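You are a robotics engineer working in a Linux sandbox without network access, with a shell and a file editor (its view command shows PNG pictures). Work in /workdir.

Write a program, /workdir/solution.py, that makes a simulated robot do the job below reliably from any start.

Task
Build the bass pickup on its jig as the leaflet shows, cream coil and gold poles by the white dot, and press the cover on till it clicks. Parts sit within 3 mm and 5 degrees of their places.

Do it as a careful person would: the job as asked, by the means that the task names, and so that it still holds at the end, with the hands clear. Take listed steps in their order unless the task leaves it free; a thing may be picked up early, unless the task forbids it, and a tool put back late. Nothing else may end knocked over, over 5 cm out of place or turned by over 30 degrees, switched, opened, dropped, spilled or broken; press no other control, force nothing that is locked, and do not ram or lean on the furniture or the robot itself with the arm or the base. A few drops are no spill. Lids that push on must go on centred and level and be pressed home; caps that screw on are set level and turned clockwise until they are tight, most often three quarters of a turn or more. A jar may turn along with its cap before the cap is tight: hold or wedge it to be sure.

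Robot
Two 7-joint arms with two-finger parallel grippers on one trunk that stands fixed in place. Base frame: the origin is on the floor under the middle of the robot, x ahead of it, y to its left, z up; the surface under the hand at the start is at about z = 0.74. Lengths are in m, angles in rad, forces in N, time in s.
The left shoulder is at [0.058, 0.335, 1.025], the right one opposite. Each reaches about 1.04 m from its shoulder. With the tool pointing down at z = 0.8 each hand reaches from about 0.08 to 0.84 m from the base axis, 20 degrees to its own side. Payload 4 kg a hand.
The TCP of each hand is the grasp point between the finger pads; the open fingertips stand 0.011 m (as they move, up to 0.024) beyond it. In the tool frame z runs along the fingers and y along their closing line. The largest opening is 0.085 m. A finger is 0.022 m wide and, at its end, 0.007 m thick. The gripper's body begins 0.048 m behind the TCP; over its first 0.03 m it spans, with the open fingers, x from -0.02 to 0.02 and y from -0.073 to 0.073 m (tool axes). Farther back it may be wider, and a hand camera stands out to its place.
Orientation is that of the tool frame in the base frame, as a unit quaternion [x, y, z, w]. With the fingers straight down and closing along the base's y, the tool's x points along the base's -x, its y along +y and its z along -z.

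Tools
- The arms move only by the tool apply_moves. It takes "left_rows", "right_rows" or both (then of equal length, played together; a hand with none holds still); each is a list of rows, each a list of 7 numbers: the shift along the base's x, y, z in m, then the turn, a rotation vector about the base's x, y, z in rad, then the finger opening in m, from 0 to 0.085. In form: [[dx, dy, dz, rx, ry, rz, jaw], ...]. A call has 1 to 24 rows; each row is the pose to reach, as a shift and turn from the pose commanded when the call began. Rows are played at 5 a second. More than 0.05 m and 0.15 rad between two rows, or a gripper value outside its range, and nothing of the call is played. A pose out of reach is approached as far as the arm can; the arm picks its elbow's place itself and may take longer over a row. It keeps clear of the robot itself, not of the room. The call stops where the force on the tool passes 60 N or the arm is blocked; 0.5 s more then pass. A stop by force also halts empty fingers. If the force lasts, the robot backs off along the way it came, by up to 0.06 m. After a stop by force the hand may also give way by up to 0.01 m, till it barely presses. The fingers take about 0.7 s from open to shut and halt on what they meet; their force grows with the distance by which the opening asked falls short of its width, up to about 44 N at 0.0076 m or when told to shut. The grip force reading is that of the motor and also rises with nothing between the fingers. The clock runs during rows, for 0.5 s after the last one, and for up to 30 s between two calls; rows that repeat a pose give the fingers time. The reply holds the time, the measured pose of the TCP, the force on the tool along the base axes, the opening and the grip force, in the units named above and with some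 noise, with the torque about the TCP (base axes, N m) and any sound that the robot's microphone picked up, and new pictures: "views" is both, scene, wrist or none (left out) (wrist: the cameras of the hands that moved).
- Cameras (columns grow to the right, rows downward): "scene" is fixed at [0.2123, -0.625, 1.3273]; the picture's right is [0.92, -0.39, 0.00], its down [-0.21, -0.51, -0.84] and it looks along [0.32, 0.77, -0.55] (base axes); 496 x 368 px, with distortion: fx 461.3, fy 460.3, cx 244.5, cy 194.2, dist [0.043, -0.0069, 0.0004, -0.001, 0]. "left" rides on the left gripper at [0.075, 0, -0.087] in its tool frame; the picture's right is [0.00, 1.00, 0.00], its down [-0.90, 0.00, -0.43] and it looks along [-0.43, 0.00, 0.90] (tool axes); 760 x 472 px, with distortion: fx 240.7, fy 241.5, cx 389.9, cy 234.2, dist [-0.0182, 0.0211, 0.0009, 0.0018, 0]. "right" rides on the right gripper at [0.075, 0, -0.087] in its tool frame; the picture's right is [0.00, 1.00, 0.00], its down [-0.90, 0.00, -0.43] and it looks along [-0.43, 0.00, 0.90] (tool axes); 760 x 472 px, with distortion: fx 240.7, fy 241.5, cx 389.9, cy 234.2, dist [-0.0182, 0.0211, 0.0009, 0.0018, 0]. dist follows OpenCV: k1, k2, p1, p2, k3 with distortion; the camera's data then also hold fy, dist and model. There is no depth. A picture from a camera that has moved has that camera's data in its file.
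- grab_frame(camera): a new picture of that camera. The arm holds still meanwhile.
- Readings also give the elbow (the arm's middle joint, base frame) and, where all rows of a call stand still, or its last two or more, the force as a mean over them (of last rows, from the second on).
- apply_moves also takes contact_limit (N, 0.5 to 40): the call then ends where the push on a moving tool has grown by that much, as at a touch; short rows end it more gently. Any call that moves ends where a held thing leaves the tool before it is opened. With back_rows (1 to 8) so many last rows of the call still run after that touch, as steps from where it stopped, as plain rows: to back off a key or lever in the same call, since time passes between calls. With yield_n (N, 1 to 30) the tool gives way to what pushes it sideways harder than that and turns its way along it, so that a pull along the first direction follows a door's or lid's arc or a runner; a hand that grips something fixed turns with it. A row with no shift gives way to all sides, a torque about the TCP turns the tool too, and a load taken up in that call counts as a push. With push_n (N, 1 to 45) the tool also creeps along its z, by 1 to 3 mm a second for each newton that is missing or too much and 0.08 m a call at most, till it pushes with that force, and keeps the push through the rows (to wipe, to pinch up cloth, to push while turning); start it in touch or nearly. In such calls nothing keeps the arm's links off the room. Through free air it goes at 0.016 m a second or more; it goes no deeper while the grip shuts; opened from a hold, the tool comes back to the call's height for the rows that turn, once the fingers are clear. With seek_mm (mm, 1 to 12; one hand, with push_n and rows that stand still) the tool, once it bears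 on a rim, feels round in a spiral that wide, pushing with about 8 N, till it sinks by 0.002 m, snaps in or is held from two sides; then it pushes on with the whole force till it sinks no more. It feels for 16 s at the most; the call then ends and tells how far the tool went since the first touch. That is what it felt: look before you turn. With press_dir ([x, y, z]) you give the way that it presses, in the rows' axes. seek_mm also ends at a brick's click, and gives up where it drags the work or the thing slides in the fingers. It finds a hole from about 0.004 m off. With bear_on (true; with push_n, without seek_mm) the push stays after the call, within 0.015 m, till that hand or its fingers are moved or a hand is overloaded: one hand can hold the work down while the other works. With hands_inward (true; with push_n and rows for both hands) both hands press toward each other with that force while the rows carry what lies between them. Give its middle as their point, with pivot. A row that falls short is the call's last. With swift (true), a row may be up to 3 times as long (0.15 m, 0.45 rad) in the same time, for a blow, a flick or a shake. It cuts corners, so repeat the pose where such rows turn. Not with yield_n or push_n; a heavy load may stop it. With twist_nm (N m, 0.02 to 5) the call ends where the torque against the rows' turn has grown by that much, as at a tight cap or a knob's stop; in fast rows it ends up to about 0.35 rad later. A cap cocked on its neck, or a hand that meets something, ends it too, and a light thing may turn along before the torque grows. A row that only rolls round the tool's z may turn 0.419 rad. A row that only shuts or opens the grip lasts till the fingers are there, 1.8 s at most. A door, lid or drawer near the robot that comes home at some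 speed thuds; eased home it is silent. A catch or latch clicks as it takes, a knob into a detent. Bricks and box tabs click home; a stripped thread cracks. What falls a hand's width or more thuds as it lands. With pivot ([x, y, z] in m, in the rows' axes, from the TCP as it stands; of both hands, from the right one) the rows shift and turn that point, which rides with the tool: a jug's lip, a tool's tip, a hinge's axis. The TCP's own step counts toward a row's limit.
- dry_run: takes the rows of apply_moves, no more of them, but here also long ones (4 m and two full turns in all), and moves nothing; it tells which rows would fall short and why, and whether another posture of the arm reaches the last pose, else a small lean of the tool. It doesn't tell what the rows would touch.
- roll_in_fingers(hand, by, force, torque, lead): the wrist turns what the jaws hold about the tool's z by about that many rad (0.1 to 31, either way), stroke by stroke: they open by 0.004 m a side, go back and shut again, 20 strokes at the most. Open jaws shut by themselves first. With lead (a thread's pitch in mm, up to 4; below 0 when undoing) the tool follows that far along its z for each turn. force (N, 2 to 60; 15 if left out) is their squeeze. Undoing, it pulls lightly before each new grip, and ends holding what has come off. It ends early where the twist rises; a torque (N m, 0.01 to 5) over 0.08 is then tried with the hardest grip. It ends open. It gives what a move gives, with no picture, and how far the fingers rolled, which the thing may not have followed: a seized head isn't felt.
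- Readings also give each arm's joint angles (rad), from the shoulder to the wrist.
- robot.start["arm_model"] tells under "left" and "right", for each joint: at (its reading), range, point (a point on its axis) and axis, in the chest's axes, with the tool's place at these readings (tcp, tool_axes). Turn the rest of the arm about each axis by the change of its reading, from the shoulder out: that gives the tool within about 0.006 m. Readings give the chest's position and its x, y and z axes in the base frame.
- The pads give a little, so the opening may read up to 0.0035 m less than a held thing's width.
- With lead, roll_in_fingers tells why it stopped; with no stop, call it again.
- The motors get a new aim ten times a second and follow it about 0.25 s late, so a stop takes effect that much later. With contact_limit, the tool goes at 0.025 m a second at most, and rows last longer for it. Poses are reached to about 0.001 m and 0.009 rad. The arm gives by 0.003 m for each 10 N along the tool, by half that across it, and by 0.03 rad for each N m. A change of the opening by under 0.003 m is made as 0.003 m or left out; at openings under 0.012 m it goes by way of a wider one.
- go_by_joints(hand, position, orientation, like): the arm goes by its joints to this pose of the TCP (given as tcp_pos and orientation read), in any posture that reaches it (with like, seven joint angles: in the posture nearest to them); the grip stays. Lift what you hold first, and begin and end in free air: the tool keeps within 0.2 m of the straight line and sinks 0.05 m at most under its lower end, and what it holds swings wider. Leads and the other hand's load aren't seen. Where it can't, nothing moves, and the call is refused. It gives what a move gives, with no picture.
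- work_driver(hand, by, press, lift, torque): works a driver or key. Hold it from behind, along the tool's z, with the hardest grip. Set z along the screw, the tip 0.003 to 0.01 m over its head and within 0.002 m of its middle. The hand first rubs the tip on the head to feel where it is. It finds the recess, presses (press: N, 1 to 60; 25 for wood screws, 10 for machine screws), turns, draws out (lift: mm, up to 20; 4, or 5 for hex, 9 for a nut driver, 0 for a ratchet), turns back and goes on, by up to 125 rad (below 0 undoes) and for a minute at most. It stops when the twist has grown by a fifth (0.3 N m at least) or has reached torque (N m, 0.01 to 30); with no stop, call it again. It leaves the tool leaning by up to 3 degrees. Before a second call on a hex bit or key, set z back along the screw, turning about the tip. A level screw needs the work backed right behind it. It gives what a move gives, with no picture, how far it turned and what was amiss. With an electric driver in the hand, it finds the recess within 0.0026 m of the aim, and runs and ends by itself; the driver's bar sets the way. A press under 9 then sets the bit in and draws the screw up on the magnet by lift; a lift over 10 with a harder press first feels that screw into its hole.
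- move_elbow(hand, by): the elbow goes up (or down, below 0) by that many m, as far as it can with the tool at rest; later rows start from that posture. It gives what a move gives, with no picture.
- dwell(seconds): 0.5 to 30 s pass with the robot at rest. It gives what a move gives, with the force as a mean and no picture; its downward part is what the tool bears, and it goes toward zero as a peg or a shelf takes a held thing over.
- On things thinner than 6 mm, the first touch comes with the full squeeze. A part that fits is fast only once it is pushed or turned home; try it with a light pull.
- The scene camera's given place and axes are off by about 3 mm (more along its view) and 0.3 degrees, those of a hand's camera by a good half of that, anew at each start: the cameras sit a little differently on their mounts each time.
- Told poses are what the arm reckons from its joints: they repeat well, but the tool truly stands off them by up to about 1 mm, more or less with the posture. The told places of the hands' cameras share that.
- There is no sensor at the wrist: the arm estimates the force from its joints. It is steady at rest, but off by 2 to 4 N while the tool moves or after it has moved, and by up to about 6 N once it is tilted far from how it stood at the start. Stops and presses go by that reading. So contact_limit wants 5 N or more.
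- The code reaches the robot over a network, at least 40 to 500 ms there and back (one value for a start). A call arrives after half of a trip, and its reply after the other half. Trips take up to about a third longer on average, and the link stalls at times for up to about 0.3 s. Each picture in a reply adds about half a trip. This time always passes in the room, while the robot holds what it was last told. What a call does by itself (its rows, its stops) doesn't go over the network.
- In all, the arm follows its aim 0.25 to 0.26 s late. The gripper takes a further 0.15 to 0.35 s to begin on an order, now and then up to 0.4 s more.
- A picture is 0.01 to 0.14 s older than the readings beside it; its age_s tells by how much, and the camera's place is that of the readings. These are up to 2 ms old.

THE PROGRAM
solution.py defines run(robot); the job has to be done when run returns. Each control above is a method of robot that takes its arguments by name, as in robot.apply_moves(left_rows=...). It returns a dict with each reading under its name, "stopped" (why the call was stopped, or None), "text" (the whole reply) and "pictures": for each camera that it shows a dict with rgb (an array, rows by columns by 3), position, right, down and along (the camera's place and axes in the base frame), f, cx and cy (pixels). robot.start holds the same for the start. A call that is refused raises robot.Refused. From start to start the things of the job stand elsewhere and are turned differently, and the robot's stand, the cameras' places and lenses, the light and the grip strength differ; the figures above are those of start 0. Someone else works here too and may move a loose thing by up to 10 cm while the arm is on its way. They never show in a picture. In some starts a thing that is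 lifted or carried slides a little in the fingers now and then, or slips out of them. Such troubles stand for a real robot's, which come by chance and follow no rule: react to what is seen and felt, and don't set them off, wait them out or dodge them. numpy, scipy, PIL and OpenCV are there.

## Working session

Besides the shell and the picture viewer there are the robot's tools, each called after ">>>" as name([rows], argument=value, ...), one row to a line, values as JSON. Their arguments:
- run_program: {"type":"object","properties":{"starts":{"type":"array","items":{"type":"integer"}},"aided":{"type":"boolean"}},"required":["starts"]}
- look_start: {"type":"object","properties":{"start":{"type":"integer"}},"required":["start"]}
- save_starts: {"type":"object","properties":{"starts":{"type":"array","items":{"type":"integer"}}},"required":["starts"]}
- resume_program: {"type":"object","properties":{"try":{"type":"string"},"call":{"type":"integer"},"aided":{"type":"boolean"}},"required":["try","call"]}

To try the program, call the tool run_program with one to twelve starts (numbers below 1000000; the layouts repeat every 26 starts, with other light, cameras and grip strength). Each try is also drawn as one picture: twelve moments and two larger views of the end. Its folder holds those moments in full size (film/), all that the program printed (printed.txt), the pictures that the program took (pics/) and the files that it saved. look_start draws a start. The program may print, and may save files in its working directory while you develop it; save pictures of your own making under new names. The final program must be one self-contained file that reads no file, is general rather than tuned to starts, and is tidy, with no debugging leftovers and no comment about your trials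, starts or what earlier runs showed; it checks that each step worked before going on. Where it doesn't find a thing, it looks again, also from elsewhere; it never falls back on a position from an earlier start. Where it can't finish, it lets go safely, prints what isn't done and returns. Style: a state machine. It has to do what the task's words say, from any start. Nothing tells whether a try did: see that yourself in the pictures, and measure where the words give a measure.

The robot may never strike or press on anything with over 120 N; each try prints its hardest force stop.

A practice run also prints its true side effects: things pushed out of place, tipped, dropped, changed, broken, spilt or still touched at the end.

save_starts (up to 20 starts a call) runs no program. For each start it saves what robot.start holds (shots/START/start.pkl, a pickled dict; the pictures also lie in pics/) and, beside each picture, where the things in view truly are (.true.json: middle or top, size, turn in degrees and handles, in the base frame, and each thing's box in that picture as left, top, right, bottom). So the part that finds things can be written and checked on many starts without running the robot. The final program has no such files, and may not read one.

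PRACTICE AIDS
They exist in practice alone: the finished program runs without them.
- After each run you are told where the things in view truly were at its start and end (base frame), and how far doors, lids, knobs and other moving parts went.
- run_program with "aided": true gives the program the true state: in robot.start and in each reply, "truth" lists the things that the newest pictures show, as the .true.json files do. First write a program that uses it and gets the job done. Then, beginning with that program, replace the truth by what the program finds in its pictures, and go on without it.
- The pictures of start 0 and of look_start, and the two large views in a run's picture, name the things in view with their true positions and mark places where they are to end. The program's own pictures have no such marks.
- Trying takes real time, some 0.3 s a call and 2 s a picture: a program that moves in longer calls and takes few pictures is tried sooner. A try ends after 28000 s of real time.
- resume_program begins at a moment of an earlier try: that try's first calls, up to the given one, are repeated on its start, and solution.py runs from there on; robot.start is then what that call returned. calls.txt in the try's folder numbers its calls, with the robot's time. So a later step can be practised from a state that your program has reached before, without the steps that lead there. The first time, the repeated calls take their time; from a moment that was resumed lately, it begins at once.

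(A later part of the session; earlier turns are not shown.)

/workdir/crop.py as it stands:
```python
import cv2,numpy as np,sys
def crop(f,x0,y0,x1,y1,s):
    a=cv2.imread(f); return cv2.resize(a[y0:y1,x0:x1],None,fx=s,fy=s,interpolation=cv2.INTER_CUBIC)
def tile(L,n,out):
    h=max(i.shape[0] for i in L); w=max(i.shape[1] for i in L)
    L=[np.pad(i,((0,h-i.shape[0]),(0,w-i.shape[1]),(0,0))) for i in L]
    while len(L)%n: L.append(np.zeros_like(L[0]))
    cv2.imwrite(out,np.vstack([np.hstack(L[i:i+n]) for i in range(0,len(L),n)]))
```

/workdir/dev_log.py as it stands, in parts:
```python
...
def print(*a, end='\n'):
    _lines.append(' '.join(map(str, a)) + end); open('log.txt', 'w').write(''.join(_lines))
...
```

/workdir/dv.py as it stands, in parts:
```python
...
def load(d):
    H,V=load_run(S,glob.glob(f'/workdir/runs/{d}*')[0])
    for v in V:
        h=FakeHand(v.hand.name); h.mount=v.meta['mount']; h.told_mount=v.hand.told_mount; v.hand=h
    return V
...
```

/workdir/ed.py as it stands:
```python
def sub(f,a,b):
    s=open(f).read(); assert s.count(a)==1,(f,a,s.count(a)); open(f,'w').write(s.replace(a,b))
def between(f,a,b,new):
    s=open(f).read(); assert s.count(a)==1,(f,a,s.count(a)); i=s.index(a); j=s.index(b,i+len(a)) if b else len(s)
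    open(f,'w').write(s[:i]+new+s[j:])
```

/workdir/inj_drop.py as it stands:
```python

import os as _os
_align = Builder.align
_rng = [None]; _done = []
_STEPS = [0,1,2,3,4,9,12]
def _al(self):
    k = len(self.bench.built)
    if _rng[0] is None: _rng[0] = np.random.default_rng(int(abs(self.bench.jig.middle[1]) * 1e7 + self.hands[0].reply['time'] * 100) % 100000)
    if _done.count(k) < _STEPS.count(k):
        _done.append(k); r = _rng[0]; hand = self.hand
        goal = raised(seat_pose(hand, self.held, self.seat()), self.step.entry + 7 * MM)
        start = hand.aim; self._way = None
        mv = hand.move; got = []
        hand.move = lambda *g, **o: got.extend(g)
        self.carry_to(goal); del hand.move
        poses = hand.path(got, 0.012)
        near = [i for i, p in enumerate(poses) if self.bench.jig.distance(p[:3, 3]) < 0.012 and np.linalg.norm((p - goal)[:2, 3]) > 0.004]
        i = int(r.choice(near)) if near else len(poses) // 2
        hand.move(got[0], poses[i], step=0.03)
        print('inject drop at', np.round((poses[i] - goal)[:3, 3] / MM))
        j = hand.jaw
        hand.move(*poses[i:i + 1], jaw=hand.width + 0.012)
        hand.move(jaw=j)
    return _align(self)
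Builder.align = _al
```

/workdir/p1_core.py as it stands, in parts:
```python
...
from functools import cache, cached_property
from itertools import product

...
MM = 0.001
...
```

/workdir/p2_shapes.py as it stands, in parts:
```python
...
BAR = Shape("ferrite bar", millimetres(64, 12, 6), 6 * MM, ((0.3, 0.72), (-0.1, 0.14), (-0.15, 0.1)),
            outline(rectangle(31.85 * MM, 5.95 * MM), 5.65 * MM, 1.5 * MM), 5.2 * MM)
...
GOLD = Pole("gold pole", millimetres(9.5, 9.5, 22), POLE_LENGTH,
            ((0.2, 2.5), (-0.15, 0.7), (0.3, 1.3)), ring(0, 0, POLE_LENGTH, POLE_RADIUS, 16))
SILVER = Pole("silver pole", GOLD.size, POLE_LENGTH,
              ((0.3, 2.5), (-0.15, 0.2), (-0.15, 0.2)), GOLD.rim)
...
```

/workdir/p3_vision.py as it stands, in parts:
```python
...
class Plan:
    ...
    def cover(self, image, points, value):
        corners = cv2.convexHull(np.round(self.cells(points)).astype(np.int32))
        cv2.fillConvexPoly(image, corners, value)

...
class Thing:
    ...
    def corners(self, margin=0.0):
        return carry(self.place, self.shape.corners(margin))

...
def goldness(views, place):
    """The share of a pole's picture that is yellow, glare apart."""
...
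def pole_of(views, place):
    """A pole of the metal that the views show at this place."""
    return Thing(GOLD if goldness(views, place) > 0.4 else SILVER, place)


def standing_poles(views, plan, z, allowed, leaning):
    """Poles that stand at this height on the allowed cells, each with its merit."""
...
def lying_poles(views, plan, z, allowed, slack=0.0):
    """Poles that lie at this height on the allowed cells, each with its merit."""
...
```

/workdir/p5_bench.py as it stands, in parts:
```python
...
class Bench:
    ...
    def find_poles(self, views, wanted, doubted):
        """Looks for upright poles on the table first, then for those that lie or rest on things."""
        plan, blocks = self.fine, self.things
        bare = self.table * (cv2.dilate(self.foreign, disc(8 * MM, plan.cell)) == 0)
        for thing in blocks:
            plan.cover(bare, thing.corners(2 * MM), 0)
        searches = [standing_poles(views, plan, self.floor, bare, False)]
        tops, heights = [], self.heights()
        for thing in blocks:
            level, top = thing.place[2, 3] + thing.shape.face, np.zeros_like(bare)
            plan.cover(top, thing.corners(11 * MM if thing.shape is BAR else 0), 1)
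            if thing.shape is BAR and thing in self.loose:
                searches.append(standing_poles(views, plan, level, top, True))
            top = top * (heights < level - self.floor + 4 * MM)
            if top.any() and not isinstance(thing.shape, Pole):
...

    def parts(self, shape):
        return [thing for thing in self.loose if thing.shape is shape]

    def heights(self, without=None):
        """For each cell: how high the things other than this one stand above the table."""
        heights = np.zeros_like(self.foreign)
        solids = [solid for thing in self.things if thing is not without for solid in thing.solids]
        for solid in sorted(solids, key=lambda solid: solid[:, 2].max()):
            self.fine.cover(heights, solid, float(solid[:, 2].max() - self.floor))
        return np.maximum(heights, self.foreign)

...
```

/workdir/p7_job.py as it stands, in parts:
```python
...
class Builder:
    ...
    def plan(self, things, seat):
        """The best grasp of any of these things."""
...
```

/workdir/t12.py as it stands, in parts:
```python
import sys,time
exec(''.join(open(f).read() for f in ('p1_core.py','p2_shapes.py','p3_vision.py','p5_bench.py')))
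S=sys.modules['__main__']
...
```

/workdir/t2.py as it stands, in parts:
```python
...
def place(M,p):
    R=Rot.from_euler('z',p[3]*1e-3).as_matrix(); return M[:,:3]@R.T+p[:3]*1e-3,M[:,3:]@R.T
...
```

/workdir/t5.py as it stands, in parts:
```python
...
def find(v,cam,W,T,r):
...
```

```bash
cd /workdir && grep -h -A0 goldness runs/01[4-7]*/log.txt | sort | uniq -c | sort -k3 -n | awk '{printf "%s:%s ", $3,$1}'; cat > e2.py <<'E'
from ed import *
sub('p3_vision.py','goldness(views, place) > 0.4','goldness(views, place) > 0.22')
between('p5_bench.py','        searches = [standing_poles(views, plan, self.floor, bare, False)]','    def parts(self','''        likely, unlikely, heights = [standing_poles(views, plan, self.floor, bare, False)], [], self.heights()
        for thing in blocks:
            level, top = thing.place[2, 3] + thing.shape.face, np.zeros_like(bare)
            plan.cover(top, thing.corners(11 * MM if thing.shape is BAR else 0), 1)
            if thing.shape is BAR and thing in self.loose:
                likely.append(standing_poles(views, plan, level, top, True))
            top = top * (heights < level - self.floor + 4 * MM)
            if top.any() and not isinstance(thing.shape, Pole):
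                unlikely += [lying_poles(views, plan, level, top, 1.5 * MM),
                             standing_poles(views, plan, level, top, False)]
        likely.append(lying_poles(views, plan, self.floor, bare))
        for searches, least in ((likely, 0.33), ([chain(*unlikely)], 0.4)):
            for search in searches:
                if any(len(self.parts(metal)) < wanted.count(metal) for metal in (GOLD, SILVER)):
                    self.admit(search, least, wanted, doubted)

    def admit(self, finds, least, wanted, doubted):
        """Lists the best of the poles found, as far as they are still missing."""
        rated = [(merit - 0.08 * sum(np.linalg.norm(pole.middle - point) < 5 * MM for point in doubted), pole)
                 for merit, pole in finds]
        for merit, pole in sorted(rated, key=lambda find: -find[0]):
            apart = all(np.linalg.norm(pole.middle - other.middle) > 9 * MM
                        for other in self.things if isinstance(other.shape, Pole))
            if merit > least and apart and len(self.parts(pole.shape)) < wanted.count(pole.shape):
                self.loose.append(pole)

''')
sub('p1_core.py','from itertools import product','from itertools import chain, product')
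E
python e2.py; OMP_NUM_THREADS=1 python t19.py '014*'; ./mk.sh inj_drop.py
```

```text
0.0:57 :114 0.02:1 0.65:1 0.76:1 0.88:1 0.95:1 0.96:1 0.98:52 014_start0 14 [] 8 fallen 0 83 96 86 96 74 95 | 86/80 99/80 100/79 99/75 0/67 0/64 0/51 1/49
014_start1 14 [] 11 fallen 0 88 92 87 94 74 80 | 100/76 100/74 100/73 99/69 0/61 0/49 0/48 0/58
014_start17 14 [] 10 fallen 0 83 93 84 96 84 83 | 99/79 100/76 100/65 0/61 87/59 0/54 0/53 0/56
014_start8 14 [] 12 fallen 0 87 96 89 94 86 87 | 35/85 86/80 81/80 99/72 0/68 0/54 0/52 0/56
```

>>> run_program(starts=[2,6], aided=true)

```text
start 2: the program ran to its end; ended at 1202 s after 527 calls; force stops 0; side effects: none; picture: runs/018_start2/film.png
truly, at the start (base frame, m): brass base plate middle [0.431, -0.004, 0.749], turned -111.0 degrees; ferrite bar middle [0.691, 0.12, 0.743], turned -171.0 degrees; cream coil middle [0.475, 0.253, 0.746], turned 105.0 degrees; black coil middle [0.58, 0.206, 0.746], turned 46.0 degrees; gold pole piece middle [0.342, -0.216, 0.751], turned -17.0 degrees; gold pole piece middle [0.744, 0.079, 0.751], turned 14.0 degrees; gold pole piece middle [0.75, 0.115, 0.751], turned 45.0 degrees; gold pole piece middle [0.506, 0.081, 0.751], turned 54.0 degrees; silver pole piece middle [0.455, 0.166, 0.751], turned 97.0 degrees; silver pole piece middle [0.596, 0.108, 0.751], turned -35.0 degrees; silver pole piece middle [0.562, 0.139, 0.751], turned -156.0 degrees; silver pole piece middle [0.727, -0.183, 0.751], turned -2.0 degrees; pickup cover middle [0.713, -0.044, 0.751], turned -137.0 degrees; pole holder middle [0.573, -0.18, 0.747], turned 0.0 degrees
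truly, at the end (base frame, m): brass base plate middle [0.588, -0.015, 0.769], turned -90.0 degrees; cream coil middle [0.577, -0.014, 0.774], turned 90.0 degrees; black coil middle [0.6, -0.014, 0.774], turned 90.0 degrees; gold pole piece middle [0.577, -0.043, 0.773], turned 42.0 degrees; pickup cover middle [0.663, -0.042, 0.751], turned -90.0 degrees; switch tip middle [0.521, -0.55, 0.806], turned -90.0 degrees; knurled nut middle [0.521, -0.55, 0.791], turned -90.0 degrees; black knob middle [0.528, -0.599, 0.805], turned -90.0 degrees; knurled nut middle [0.528, -0.599, 0.791], turned -90.0 degrees; new panel middle [0.529, -0.605, 0.784], turned -82.0 degrees; black knob middle [0.537, -0.658, 0.805], turned -90.0 degrees; knurled nut middle [0.537, -0.658, 0.791], turned -90.0 degrees; guitar body middle [0.622, -0.519, 0.774], turned -90.0 degrees; pole holder middle [0.573, -0.18, 0.747], turned 0.0 degrees; cracked panel middle [0.578, -0.777, 0.754], turned 0.0 degrees; panel rest middle [0.578, -0.777, 0.745], turned 0.0 degrees
Stopped (cannot be got at). Not done: cover, pressing the cover home | setbacks: 27

start 6: the program ran to its end; ended at 728 s after 174 calls; force stops 0; side effects: none; picture: runs/018_start6/film.png
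truly, at the start (base frame, m): brass base plate middle [0.472, 0.225, 0.749], turned 152.0 degrees; ferrite bar middle [0.398, 0.089, 0.743], turned 103.0 degrees; cream coil middle [0.6, 0.231, 0.746], turned -94.0 degrees; black coil middle [0.657, 0.199, 0.746], turned 95.0 degrees; gold pole piece middle [0.5, 0.053, 0.751], turned 154.0 degrees; gold pole piece middle [0.495, 0.101, 0.751], turned 43.0 degrees; gold pole piece middle [0.728, -0.165, 0.751], turned 156.0 degrees; gold pole piece middle [0.733, 0.053, 0.751], turned 99.0 degrees; silver pole piece middle [0.457, -0.109, 0.751], turned -59.0 degrees; silver pole piece middle [0.612, -0.244, 0.751], turned -160.0 degrees; silver pole piece middle [0.446, 0.013, 0.751], turned 105.0 degrees; silver pole piece middle [0.573, 0.147, 0.751], turned -69.0 degrees; pickup cover middle [0.713, -0.066, 0.751], turned 82.0 degrees; pole holder middle [0.573, -0.13, 0.747], turned 0.0 degrees; switch tip middle [0.521, -0.5, 0.806], turned -90.0 degrees; knurled nut middle [0.521, -0.5, 0.791], turned -90.0 degrees
truly, at the end (base frame, m): brass base plate middle [0.588, 0.035, 0.769], turned 90.0 degrees; ferrite bar middle [0.549, 0.037, 0.763], turned 93.0 degrees; cream coil middle [0.6, 0.231, 0.746], turned -94.0 degrees; black coil middle [0.657, 0.199, 0.746], turned 95.0 degrees; gold pole piece middle [0.5, 0.053, 0.751], turned 154.0 degrees; gold pole piece middle [0.392, 0.005, 0.751], turned 102.0 degrees; gold pole piece middle [0.728, -0.165, 0.751], turned 156.0 degrees; gold pole piece middle [0.733, 0.053, 0.751], turned 99.0 degrees; silver pole piece middle [0.457, -0.109, 0.751], turned -59.0 degrees; silver pole piece middle [0.612, -0.244, 0.751], turned -160.0 degrees; silver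 pole piece middle [0.446, 0.013, 0.751], turned 105.0 degrees; silver pole piece middle [0.573, 0.147, 0.751], turned -69.0 degrees; pickup cover middle [0.713, -0.066, 0.751], turned 82.0 degrees; switch tip middle [0.521, -0.5, 0.806], turned -90.0 degrees; knurled nut middle [0.521, -0.5, 0.791], turned -90.0 degrees; black knob middle [0.528, -0.549, 0.805], turned -90.0 degrees
Stopped (cannot be got at). Not done: ferrite bar, cream coil, black coil, gold pole, gold pole, gold pole, gold pole, silver pole, silver pole, silve | setbacks: 17
```

```bash
cd /workdir && cut -c1-230 runs/018_start6/log.txt | grep -v '^fallen' | head -60
```

```text
left bias [ 0.4 -0.1  0.3] 0.7401000000000025
right bias [-0.4  0.1 -0.3] 0.7401000000000025
  stock pol[574,-130,748] cov[713,-66,751] bas[472,225,749] cre[599,231,747] bla[656,199,747] fer[398,89,743] gol[495,101,751] gol[500,53,751] gol[733,53,751] gol[727,-165,751] sil[573,147,751] sil[446,14,751] sil[457,-109,751] si
== [0] v20 t=63.8 base plate [472. 225. 749.] left twist 167 lean [-0. -0.] open 59 fits True cost 0.4 
inspect [-0.3  0.  -0. ] 0.91
pick short 0.1 width 0.0451
inject drop at [-49.  80.   3.]
base plate: slipped out of the fingers
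seated [0.1 0.1 0.2] [-0.  -0.1 -0. ] 0.0
base plate: is not on its seat
  stock pol[574,-130,748] cov[713,-66,751] cre[600,231,747] bla[657,199,747] fer[398,89,743] bas[521,114,763]/22 gol[500,53,751] gol[733,53,751] gol[494,101,751] gol[727,-165,751] sil[446,13,751] sil[573,147,751] sil[457,-109,751]
== [0] v39 t=114.1 gold pole [494. 101. 751.] left twist 44 lean [0. 0.] open 24 fits False cost 15.2 [390.  -1. 773.]
inspect [0.3 0.4 0. ] 0.66
goldness 0.98
pick short 0.1 width 0.0097
set down short -0.0
== [0] v40 t=147.8 base plate [521. 114. 763.] left twist 146 lean [22. -0.] open 59 fits False cost 9.1 [471. 196. 765.]
inspect [0. 0. 0.] 0.89
pick short 0.5 width 0.0451
set down short 1.0
== [0] v41 t=164.4 base plate [471. 196. 749.] left twist 124 lean [-0.  0.] open 59 fits True cost 0.3 
inspect [-0.3 -0.1 -0. ] 0.86
pick short -0.2 width 0.0451
free [0.4 0.1 0.1] 0.1 0.85 held [ 0.4  0.1 -0. ] [-0.   0.  -0.1] 0.85
insert (0, 0) -0.1 [0.2 0.1]
seated [-0.3 -0.2  0.7] [-0.8  0.2  0.2] 0.89
== [1] v45 t=183.3 ferrite bar [398.  89. 743.] left twist 139 lean [-0.  0.] open 26 fits True cost 0.3 
inspect [0.1 0.5 0. ] 0.83
pick short -0.2 width 0.0121
inject drop at [-11.   3.  14.]
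ferrite bar: slipped out of the fingers
seated [-0.4  0.3 21.3] [-0.1  0.3 -0.1] 0.0
ferrite bar: is not on its seat
  stock pol[573,-131,748] cov[713,-66,751] cre[599,231,747] bla[657,199,747] fer[549,37,764]/2 gol[500,53,751] gol[392,5,751] gol[733,53,751] gol[727,-166,751] sil[446,13,751] sil[573,147,751] sil[457,-109,751] sil[611,-245,751]
ferrite bar: cannot be got at
  stock pol[573,-130,748] cov[713,-66,751] cre[599,231,747] bla[657,199,747] fer[549,37,764]/2 gol[500,53,751] gol[392,5,751] gol[732,53,751] gol[727,-166,751] sil[446,13,751] sil[573,147,751] sil[457,-109,751] sil[611,-244,751]
ferrite bar: cannot be got at
  stock pol[573,-130,748] cov[713,-66,751] cre[600,231,747] bla[657,199,747] fer[549,37,764]/2 gol[500,53,751] gol[392,5,751] gol[732,53,751] gol[727,-166,751] sil[446,13,751] sil[573,147,751] sil[457,-109,751] sil[611,-245,751]
ferrite bar: cannot be got at
  stock pol[573,-130,748] cov[713,-66,751] cre[600,231,747] bla[657,199,747] fer[549,37,764]/2 gol[500,53,751] gol[392,5,751] gol[732,53,751] gol[727,-165,751] sil[446,13,751] sil[573,147,751] sil[457,-109,751] sil[611,-244,751]
ferrite bar: cannot be got at
  stock pol[573,-130,748] cov[713,-66,751] cre[600,231,747] bla[657,199,747] fer[549,37,764]/2 gol[500,53,751] gol[392,5,751] gol[732,53,751] gol[727,-165,751] sil[446,13,751] sil[573,147,751] sil[457,-109,751] sil[611,-244,751]
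ferrite bar: cannot be got at
  stock pol[573,-130,748] cov[713,-66,751] cre[600,231,747] bla[657,199,747] fer[549,37,764]/2 gol[500,53,751] gol[392,5,751] gol[732,53,751] sil[446,13,751] gol[727,-166,751] sil[573,147,751] sil[611,-244,751] sil[457,-109,751]
ferrite bar: cannot be got at
  stock pol[574,-131,748] cov[713,-67,751] cre[600,231,747] bla[657,199,747] fer[549,37,764]/2 gol[500,53,751] gol[392,5,751] gol[732,53,751] sil[446,13,751] gol[727,-166,751] sil[573,147,751] sil[611,-244,751] sil[457,-109,751]
ferrite bar: cannot be got at
  stock pol[574,-131,748] cov[713,-67,751] cre[600,231,747] bla[657,199,747] fer[549,37,764]/2 gol[500,53,751] gol[392,5,751] gol[732,53,751] sil[446,13,751] sil[573,147,751] gol[727,-166,751] sil[457,-109,751] sil[611,-244,751]
ferrite bar: cannot be got at
  stock pol[574,-131,748] cov[713,-67,751] cre[600,231,747] bla[657,199,747] fer[549,37,764]/2 gol[500,53,751] gol[392,5,751] gol[732,53,751] sil[446,13,751] sil[573,147,751] gol[727,-166,751] sil[457,-109,751] sil[611,-244,751]
ferrite bar: cannot be got at
  stock pol[574,-131,748] cov[713,-67,751] cre[600,231,747] bla[657,199,747] fer[549,37,764]/2 gol[500,53,751] gol[392,5,751] gol[732,53,751] sil[446,13,751] sil[573,147,751] gol[727,-166,751] sil[457,-109,751] sil[611,-244,751]
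ferrite bar: cannot be got at
  stock pol[574,-131,748] cov[713,-67,751] cre[600,231,747] bla[657,199,747] fer[549,37,764]/2 gol[500,53,751] gol[392,5,751] gol[732,53,751] sil[573,147,751] sil[446,13,751] gol[727,-166,751] sil[457,-109,751] sil[611,-244,751]
ferrite bar: cannot be got at
  stock pol[574,-131,748] cov[713,-67,751] cre[600,231,747] bla[657,199,747] fer[549,37,764]/2 gol[500,53,751] gol[392,5,751] gol[732,53,751] sil[573,147,751] sil[446,13,751] gol[727,-165,751] sil[457,-109,751] sil[611,-244,751]
ferrite bar: cannot be got at
  stock pol[574,-131,748] cov[713,-67,751] cre[600,231,747] bla[657,199,747] fer[549,37,764]/2 gol[500,53,751] gol[392,5,751] gol[732,53,751] sil[573,147,751] sil[446,13,751] gol[727,-165,751] sil[457,-109,751] sil[611,-244,751]
ferrite bar: cannot be got at
Stopped (cannot be got at). Not done: ferrite bar, cream coil, black coil, gold pole, gold pole, gold pole, gold pole, silver pole, silver pole, silver pole, silver pole, cover, pressing the cover home
```

```bash
cd /workdir && cut -c1-200 runs/018_start2/log.txt | grep -v '^fallen\|^inspect\|^goldn\|^pick short\|^free\|^insert (0, 0)' | head -150
```

```text
left bias [ 0.4 -0.3  0.4] 0.739649999999995
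right bias [-0.4  0.3 -0.4] 0.739649999999995
  stock pol[574,-180,747] cov[713,-44,750] bas[431,-4,748] cre[475,253,746] bla[579,206,746] fer[690,120,743] gol[342,-216,751] gol[506,81,751] gol[744,79,751] gol[750,115,751] sil[455,166,751] sil[56
== [0] v20 t=63.6 base plate [431.  -4. 748.] left twist 112 lean [-0. -0.] open 59 fits True cost 0.4 
inject drop at [-22.   2.  -1.]
base plate: slipped out of the fingers
seated [ 0.3  0.3 -0.4] [ 0.5  0.3 -0. ] 0.06
base plate: is not on its seat
  stock pol[574,-180,747] cov[713,-44,750] cre[475,253,746] bla[579,206,746] fer[690,119,743] bas[565,-14,769]/2 gol[506,81,751] gol[342,-216,751] gol[743,79,751] gol[750,115,751] sil[595,108,751] sil
== [0] v39 t=114.2 base plate [565. -14. 769.] right twist 125 lean [ 2. -0.] open 59 fits False cost 9.2 [433.  -7. 764.]
set down short 0.8
== [0] v40 t=149.4 base plate [434.  -6. 748.] right twist 116 lean [ 0. -0.] open 59 fits True cost 0.4 
seated [ 0.5 -0.1  1.1] [-0.6 -0.2  0.1] 0.88
== [1] v44 t=168.5 ferrite bar [690. 119. 743.] left twist 208 lean [-0. -0.] open 26 fits True cost 0.9 
inject drop at [62. 80. 14.]
ferrite bar: slipped out of the fingers
seated [ 0.   0.8 21.1] [-0.   1.5  0.5] 0.0
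ferrite bar: is not on its seat
  stock pol[574,-180,747] cov[713,-44,750] cre[475,253,746] bla[580,205,746] fer[652,68,743] gol[342,-215,751] gol[506,81,751] gol[744,79,751] gol[750,115,751] sil[455,166,751] sil[596,107,751] sil[56
== [1] v63 t=213.8 ferrite bar [652.  68. 743.] left twist 180 lean [ 0. -0.] open 26 fits False cost 11.2 [444. -23. 765.]
set down short -0.4
== [1] v64 t=247.1 ferrite bar [449.  -7. 743.] left twist 116 lean [0. 0.] open 26 fits True cost 0.4 
seated [ 0.3 -0.1  0.3] [0.8 0.1 0.3] 0.96
== [2] v68 t=264.9 cream coil [475. 253. 746.] left twist 117 lean [-0.  0.] open 36 fits True cost 0.3 
inject drop at [-26.  67.  -0.]
cream coil: slipped out of the fingers
seated [ 1.2  0.7 21. ] [ 0.2  5.7 -1.4] 0.0
cream coil: is not on its seat
  stock pol[574,-180,747] cov[713,-44,750] bla[579,205,746] cre[556,54,766] gol[342,-216,751] gol[506,81,751] gol[744,79,751] gol[750,115,751] sil[454,166,751] sil[595,108,751] sil[561,139,751] sil[72
== [2] v87 t=302.6 cream coil [556.  54. 766.] left twist 101 lean [ 0. -0.] open 36 fits False cost 9.3 [448.  -7. 768.]
set down short 0.4
seated [0.1 0.3 0.9] [0.8 0.3 0.2] 0.96
== [2] v90 t=339.4 cream coil [449.  -8. 746.] left twist 116 lean [0. 0.] open 36 fits True cost 0.4 
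seated [ 0.  -0.3  0.3] [-0.3  0.1  0.1] 0.98
== [3] v94 t=361.9 black coil [579. 205. 746.] left twist 59 lean [ 0. -0.] open 36 fits True cost 0.7 
inject drop at [-4. 46.  0.]
black coil: slipped out of the fingers
seated [-0.1 -0.9 18.9] [-1.2  0.2 -0. ] 0.0
black coil: is not on its seat
  stock pol[574,-180,747] cov[713,-44,750] bla[619,92,746] gol[506,81,751] gol[342,-216,751] gol[743,79,751] gol[750,115,751] sil[455,166,751] sil[561,139,751] sil[727,-183,751] sil[595,112,751]
== [3] v113 t=401.2 black coil [619.  92. 746.] left twist 191 lean [-1. -6.] open 29 fits False cost 19.1 [448.  -7. 771.]
set down short 0.7
== [3] v114 t=434.1 black coil [448.  -7. 746.] left twist 116 lean [0. 0.] open 36 fits True cost 0.4 
seated [ 0.3 -0.1  0.2] [ 0.4  0.2 -0.4] 0.88
== [4] v118 t=452.0 gold pole [ 342. -216.  751.] right twist 128 lean [0. 0.] open 24 fits True cost 0.2 
inject drop at [-47. -34.  -2.]
gold pole: slipped out of the fingers
bright 0.12 seated [ 0.  -0.  -1.7] [0. 0. 0.] 0.0
gold pole: is not on its seat
  stock pol[573,-180,747] cov[714,-44,750] gol[506,81,751] gol[744,79,751] gol[750,115,751] sil[454,166,751] sil[561,139,751] sil[727,-183,751] sil[595,112,751] gol[507,-103,744]/90
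== [4] v137 t=494.8 gold pole [506.  81. 751.] left twist 120 lean [0. 0.] open 24 fits True cost 0.4 
bright 0.66 seated [-0.   0.1  0.3] [-0. -0.  0.] 0.83
== [5] v141 t=528.3 gold pole [750. 115. 751.] left twist 137 lean [ 0. -0.] open 24 fits True cost 5.7 
bright 0.68 seated [ 0.1 -0.   0.4] [-0.  0. -0.] 0.78
== [6] v145 t=553.3 gold pole [ 507. -103.  744.] right twist 142 lean [38. 40.] open 24 fits False cost 9.1 [429.  -2. 768.]
set down short 0.4
== [6] v146 t=584.4 gold pole [447.  -6. 751.] right twist 115 lean [ 0. -0.] open 24 fits True cost 0.4 
bright 0.67 seated [0.1 0.2 0.7] [-0. -0. -0.] 0.79
== [7] v150 t=604.5 gold pole [744.  79. 751.] left twist 170 lean [ 7. -4.] open 24 fits False cost 10.7 [448.  -4. 772.]
set down short 0.0
== [7] v151 t=627.4 gold pole [448.  -7. 751.] left twist 116 lean [0. 0.] open 24 fits True cost 0.4 
bright 0.73 seated [-0.1 -0.3  0.4] [ 0.  0. -0.] 0.76
== [8] v155 t=645.4 silver pole [454. 166. 751.] left twist 113 lean [ 0. -0.] open 24 fits True cost 0.4 
bright 1.03 seated [ 0.2 -0.5  0.5] [0. 0. 0.] 0.93
== [9] v159 t=665.8 silver pole [561. 139. 751.] left twist 126 lean [-0.  0.] open 24 fits True cost 0.5 
inject drop at [-5. 23.  6.]
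silver pole: slipped out of the fingers
bright 0.13 seated [-0.1  0.1 -0.9] [-0. -0.  0.] 0.0
silver pole: is not on its seat
  stock pol[574,-180,747] cov[713,-44,750] sil[595,112,751] sil[727,-183,751] sil[610,-12,785]/90
== [9] v178 t=704.8 silver pole [610. -12. 785.] left twist 167 lean [ 42. -35.] open 24 fits False cost 9.1 [429. -12. 768.]
set down short -0.3
bright 1.01 seated [-0.  -0.4  0.2] [ 0. -0.  0.] 0.93
== [9] v181 t=774.7 silver pole [448.  -7. 751.] right twist 115 lean [ 0. -0.] open 24 fits True cost 0.4 
bright 0.89 seated [-0.  -0.5  0.6] [ 0. -0.  0.] 0.88
== [10] v185 t=803.0 silver pole [595. 112. 751.] left twist 128 lean [-0. -0.] open 24 fits True cost 0.5 
bright 1.09 seated [-0.1 -0.1  0.2] [ 0. -0.  0.] 0.92
== [11] v189 t=827.0 silver pole [ 727. -183.  751.] right twist 118 lean [-0. -0.] open 24 fits True cost 0.9 
bright 1.01 seated [ 0.  -0.5  0.4] [ 0. -0. -0.] 0.87
== [12] v193 t=851.7 cover [713. -44. 750.] right twist 161 lean [-0. -0.] open 64 fits True cost 2.5 
inject drop at [ 43. -10.  -0.]
cover: slipped out of the fingers
seated [-0.  -0.  -0.5] [ 0.5  0.4 -0.1] 0.0
cover: is not on its seat
  stock pol[573,-180,747] cov[670,-43,750]
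== [12] v212 t=892.1 cover [670. -43. 750.] right twist 116 lean [-6.  0.] open 64 fits False cost 19.7 [447.  -7. 779.]
   ! pick right False ['stopped in row 1 (right hand): the held thing left the tool; the commanded pose is now the measured one']
cover: the fingers did not get it
  stock pol[573,-180,747] cov[666,-42,750]
== [12] v228 t=928.7 cover [666. -42. 750.] right twist 114 lean [-6.  0.] open 64 fits False cost 21.3 [447. -29. 779.]
cover: the fingers did not get it
  stock pol[573,-180,747] cov[665,-42,750]
== [12] v244 t=963.8 cover [665. -42. 750.] right twist 118 lean [-6.  0.] open 64 fits False cost 22.9 [441.  15. 779.]
   ! pick right False ['stopped in row 1 (right hand): the held thing left the tool; the commanded pose is now the measured one']
cover: the fingers did not get it
  stock pol[573,-180,747] cov[663,-42,750]
cover: cannot be got at
  stock pol[574,-180,747] cov[663,-42,750]
cover: cannot be got at
  stock pol[573,-180,747] cov[663,-42,750]
cover: cannot be got at
  stock pol[574,-180,747] cov[663,-42,750]
cover: cannot be got at
  stock pol[574,-180,747] cov[663,-42,750]
cover: cannot be got at
  stock pol[573,-180,747] cov[663,-42,750]
cover: cannot be got at
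  stock pol[573,-180,747] cov[663,-42,750]
cover: cannot be got at
  stock pol[573,-180,747] cov[663,-42,750]
cover: cannot be got at
  stock pol[573,-180,747] cov[663,-42,750]
cover: cannot be got at
  stock pol[573,-180,747] cov[663,-42,750]
cover: cannot be got at
Stopped (cannot be got at). Not done: cover, pressing the cover home
```

```bash
cd /workdir && grep -h '^==' runs/01[4-7]*/log.txt | sed 's/.*t=[0-9.]* //' | awk '{for(i=1;i<=NF;i++) if($i=="cost" && $(i+1)>11) print}' | cut -c1-150; python - <<'E'
import pickle,numpy as np
np.set_printoptions(suppress=True,precision=1)
M=pickle.load(open('runs/018_start2/moves.pkl','rb'))
for m in M:
    if m['step']==12 and m['tag']=='pick': print(m['time'],m['tool'][:3,3]*1e3,m['goal'][:3,3]*1e3,m['width'],m['force'],(m['stopped'] or '')[:60])
E
python dv.py 018_start2 212,213,228,244 1.5
```

```text
ferrite bar [445.  62. 743.] left twist 140 lean [ 0. -0.] open 26 fits False cost 11.5 [382.   6. 765.]
ferrite bar [598. -10. 743.] right twist 47 lean [27.  3.] open 19 fits False cost 24.1 [410.  63. 769.]
gold pole [582.  18. 751.] left twist 217 lean [16.  0.] open 24 fits False cost 22.9 [466.  60. 776.]
silver pole [629.   2. 756.] right twist 78 lean [-0. 21.] open 24 fits False cost 17.9 [494.  27. 775.]
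black coil [776. 116. 746.] left twist 72 lean [11. 12.] open 36 fits False cost 12.3 [403.  28. 770.]
cover [ 784. -119.  750.] right twist 106 lean [ 5. 26.] open 64 fits False cost 12.6 [495. -16. 767.]
silver pole [581. 101. 751.] left twist 204 lean [-0.  0.] open 24 fits True cost 12.5 
cover [753. -38. 751.] right twist 102 lean [-0. 26.] open 64 fits False cost 12.8 [495.   9. 767.]
black coil [804. 218. 747.] left twist 98 lean [  5. -16.] open 36 fits False cost 14.8 [498.  -0. 770.]
silver pole [775. -21. 751.] right twist 173 lean [14.  8.] open 24 fits False cost 11.5 [498. -14. 776.]
silver pole [ 628. -102.  751.] right twist 112 lean [ 0. -0.] open 24 fits True cost 12.7 
ferrite bar [756.  89. 743.] right twist 147 lean [14. 22.] open 26 fits False cost 12.4 [455. -40. 768.]
gold pole [780. -10. 751.] right twist 173 lean [14.  8.] open 24 fits False cost 11.6 [485. -41. 776.]
gold pole [ 581. -138.  751.] right twist 201 lean [-0. -0.] open 24 fits True cost 12.5 
gold pole [755. -29. 751.] right twist 173 lean [14.  8.] open 24 fits False cost 11.2 [448. -64. 772.]
black coil [768. 100. 747.] left twist 100 lean [ 5. -8.] open 36 fits False cost 15.1 [415. -11. 771.]
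silver pole [756.  16. 751.] left twist 174 lean [14. -8.] open 24 fits False cost 11.3 [498. -25. 772.]
cover [732. -38. 751.] right twist 108 lean [ 0. 16.] open 64 fits False cost 11.6 [447.  12. 768.]
silver pole [ 801. -157.  751.] right twist 178 lean [15.  4.] open 24 fits False cost 11.2 [449.  11. 772.]
black coil [792. 348. 747.] left twist 83 lean [ 3. -0.] open 36 fits False cost 13.5 [489. 133. 771.]
gold pole [581.  58. 751.] left twist 208 lean [ 0. -0.] open 24 fits True cost 12.5 
cover [767. -11. 751.] left twist 114 lean [  3. -26.] open 64 fits False cost 13.9 [495.  52. 767.]
856.8 [707.7 -49.5 798.8] [707.4 -49.8 798.6] 0.0641 [ 0.5 -0.5  0.5] 
859.3 [707.9 -50.  768.6] [707.4 -49.8 768.6] 0.0641 [0.4 0.5 0.2] 
861.3 [708.  -50.1 768.6] [707.4 -49.8 768.6] 0.0501 [0.3 0.6 0.5] 
863.5 [631.5 -32.2 819.3] [631.9 -32.4 818.9] 0.0501 [ 0.5 -0.6 -1.2] 
864.7 [632.1 -33.1 819. ] [631.9 -32.4 818.9] 0.0624 [-0.3  0.   0.1] 
865.9 [632.1 -33.1 819. ] [631.9 -32.6 818.9] 0.0451 [-0.2 -0.1  0.2] 
903.4 [674.7 -42.3 809.6] [675.  -42.6 809. ] 0.0644 [ 0.2 -0.4  0.6] 
906.0 [672.1 -42.9 778.9] [671.9 -42.5 779. ] 0.0644 [ 0.9 -0.3  1.2] 
907.5 [672.1 -43.  780.6] [671.9 -42.5 779. ] 0.0428 [-1.3 -0.2  0.9] stopped in row 1 (right hand): the held thing left the tool;
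908.5 [672.  -43.1 780.4] [672.1 -43.  780.6] 0.0636 [-0.5 -0.4  0. ] 
939.9 [671.1 -64.7 809. ] [671.6 -64.8 809. ] 0.0644 [-0.6 -0.7  1.2] 
942.5 [669.  -65.  780.1] [668.4 -64.7 779. ] 0.0644 [0.7 0.2 1.4] 
943.7 [669.  -65.  780.1] [668.4 -64.7 779. ] 0.0451 [0.7 0.1 1. ] 
944.9 [667.9 -64.7 779.4] [668.6 -64.8 779.3] 0.0644 [ 0.5 -0.7 -0.2] 
975.2 [671.  -20.1 809.5] [671.3 -20.1 809. ] 0.0644 [1.3 0.  0.6] 
977.8 [668.6 -20.3 778.6] [668.2 -20.  779. ] 0.0644 [0.2 0.6 0.7] 
979.0 [669.  -20.2 780.5] [668.2 -20.  779. ] 0.0431 [ 1.3 -0.9  2.1] stopped in row 1 (right hand): the held thing left the tool;
980.1 [668.9 -20.3 780.3] [669.  -20.2 780.5] 0.0641 [ 0.6 -0.3 -0.6] 
```

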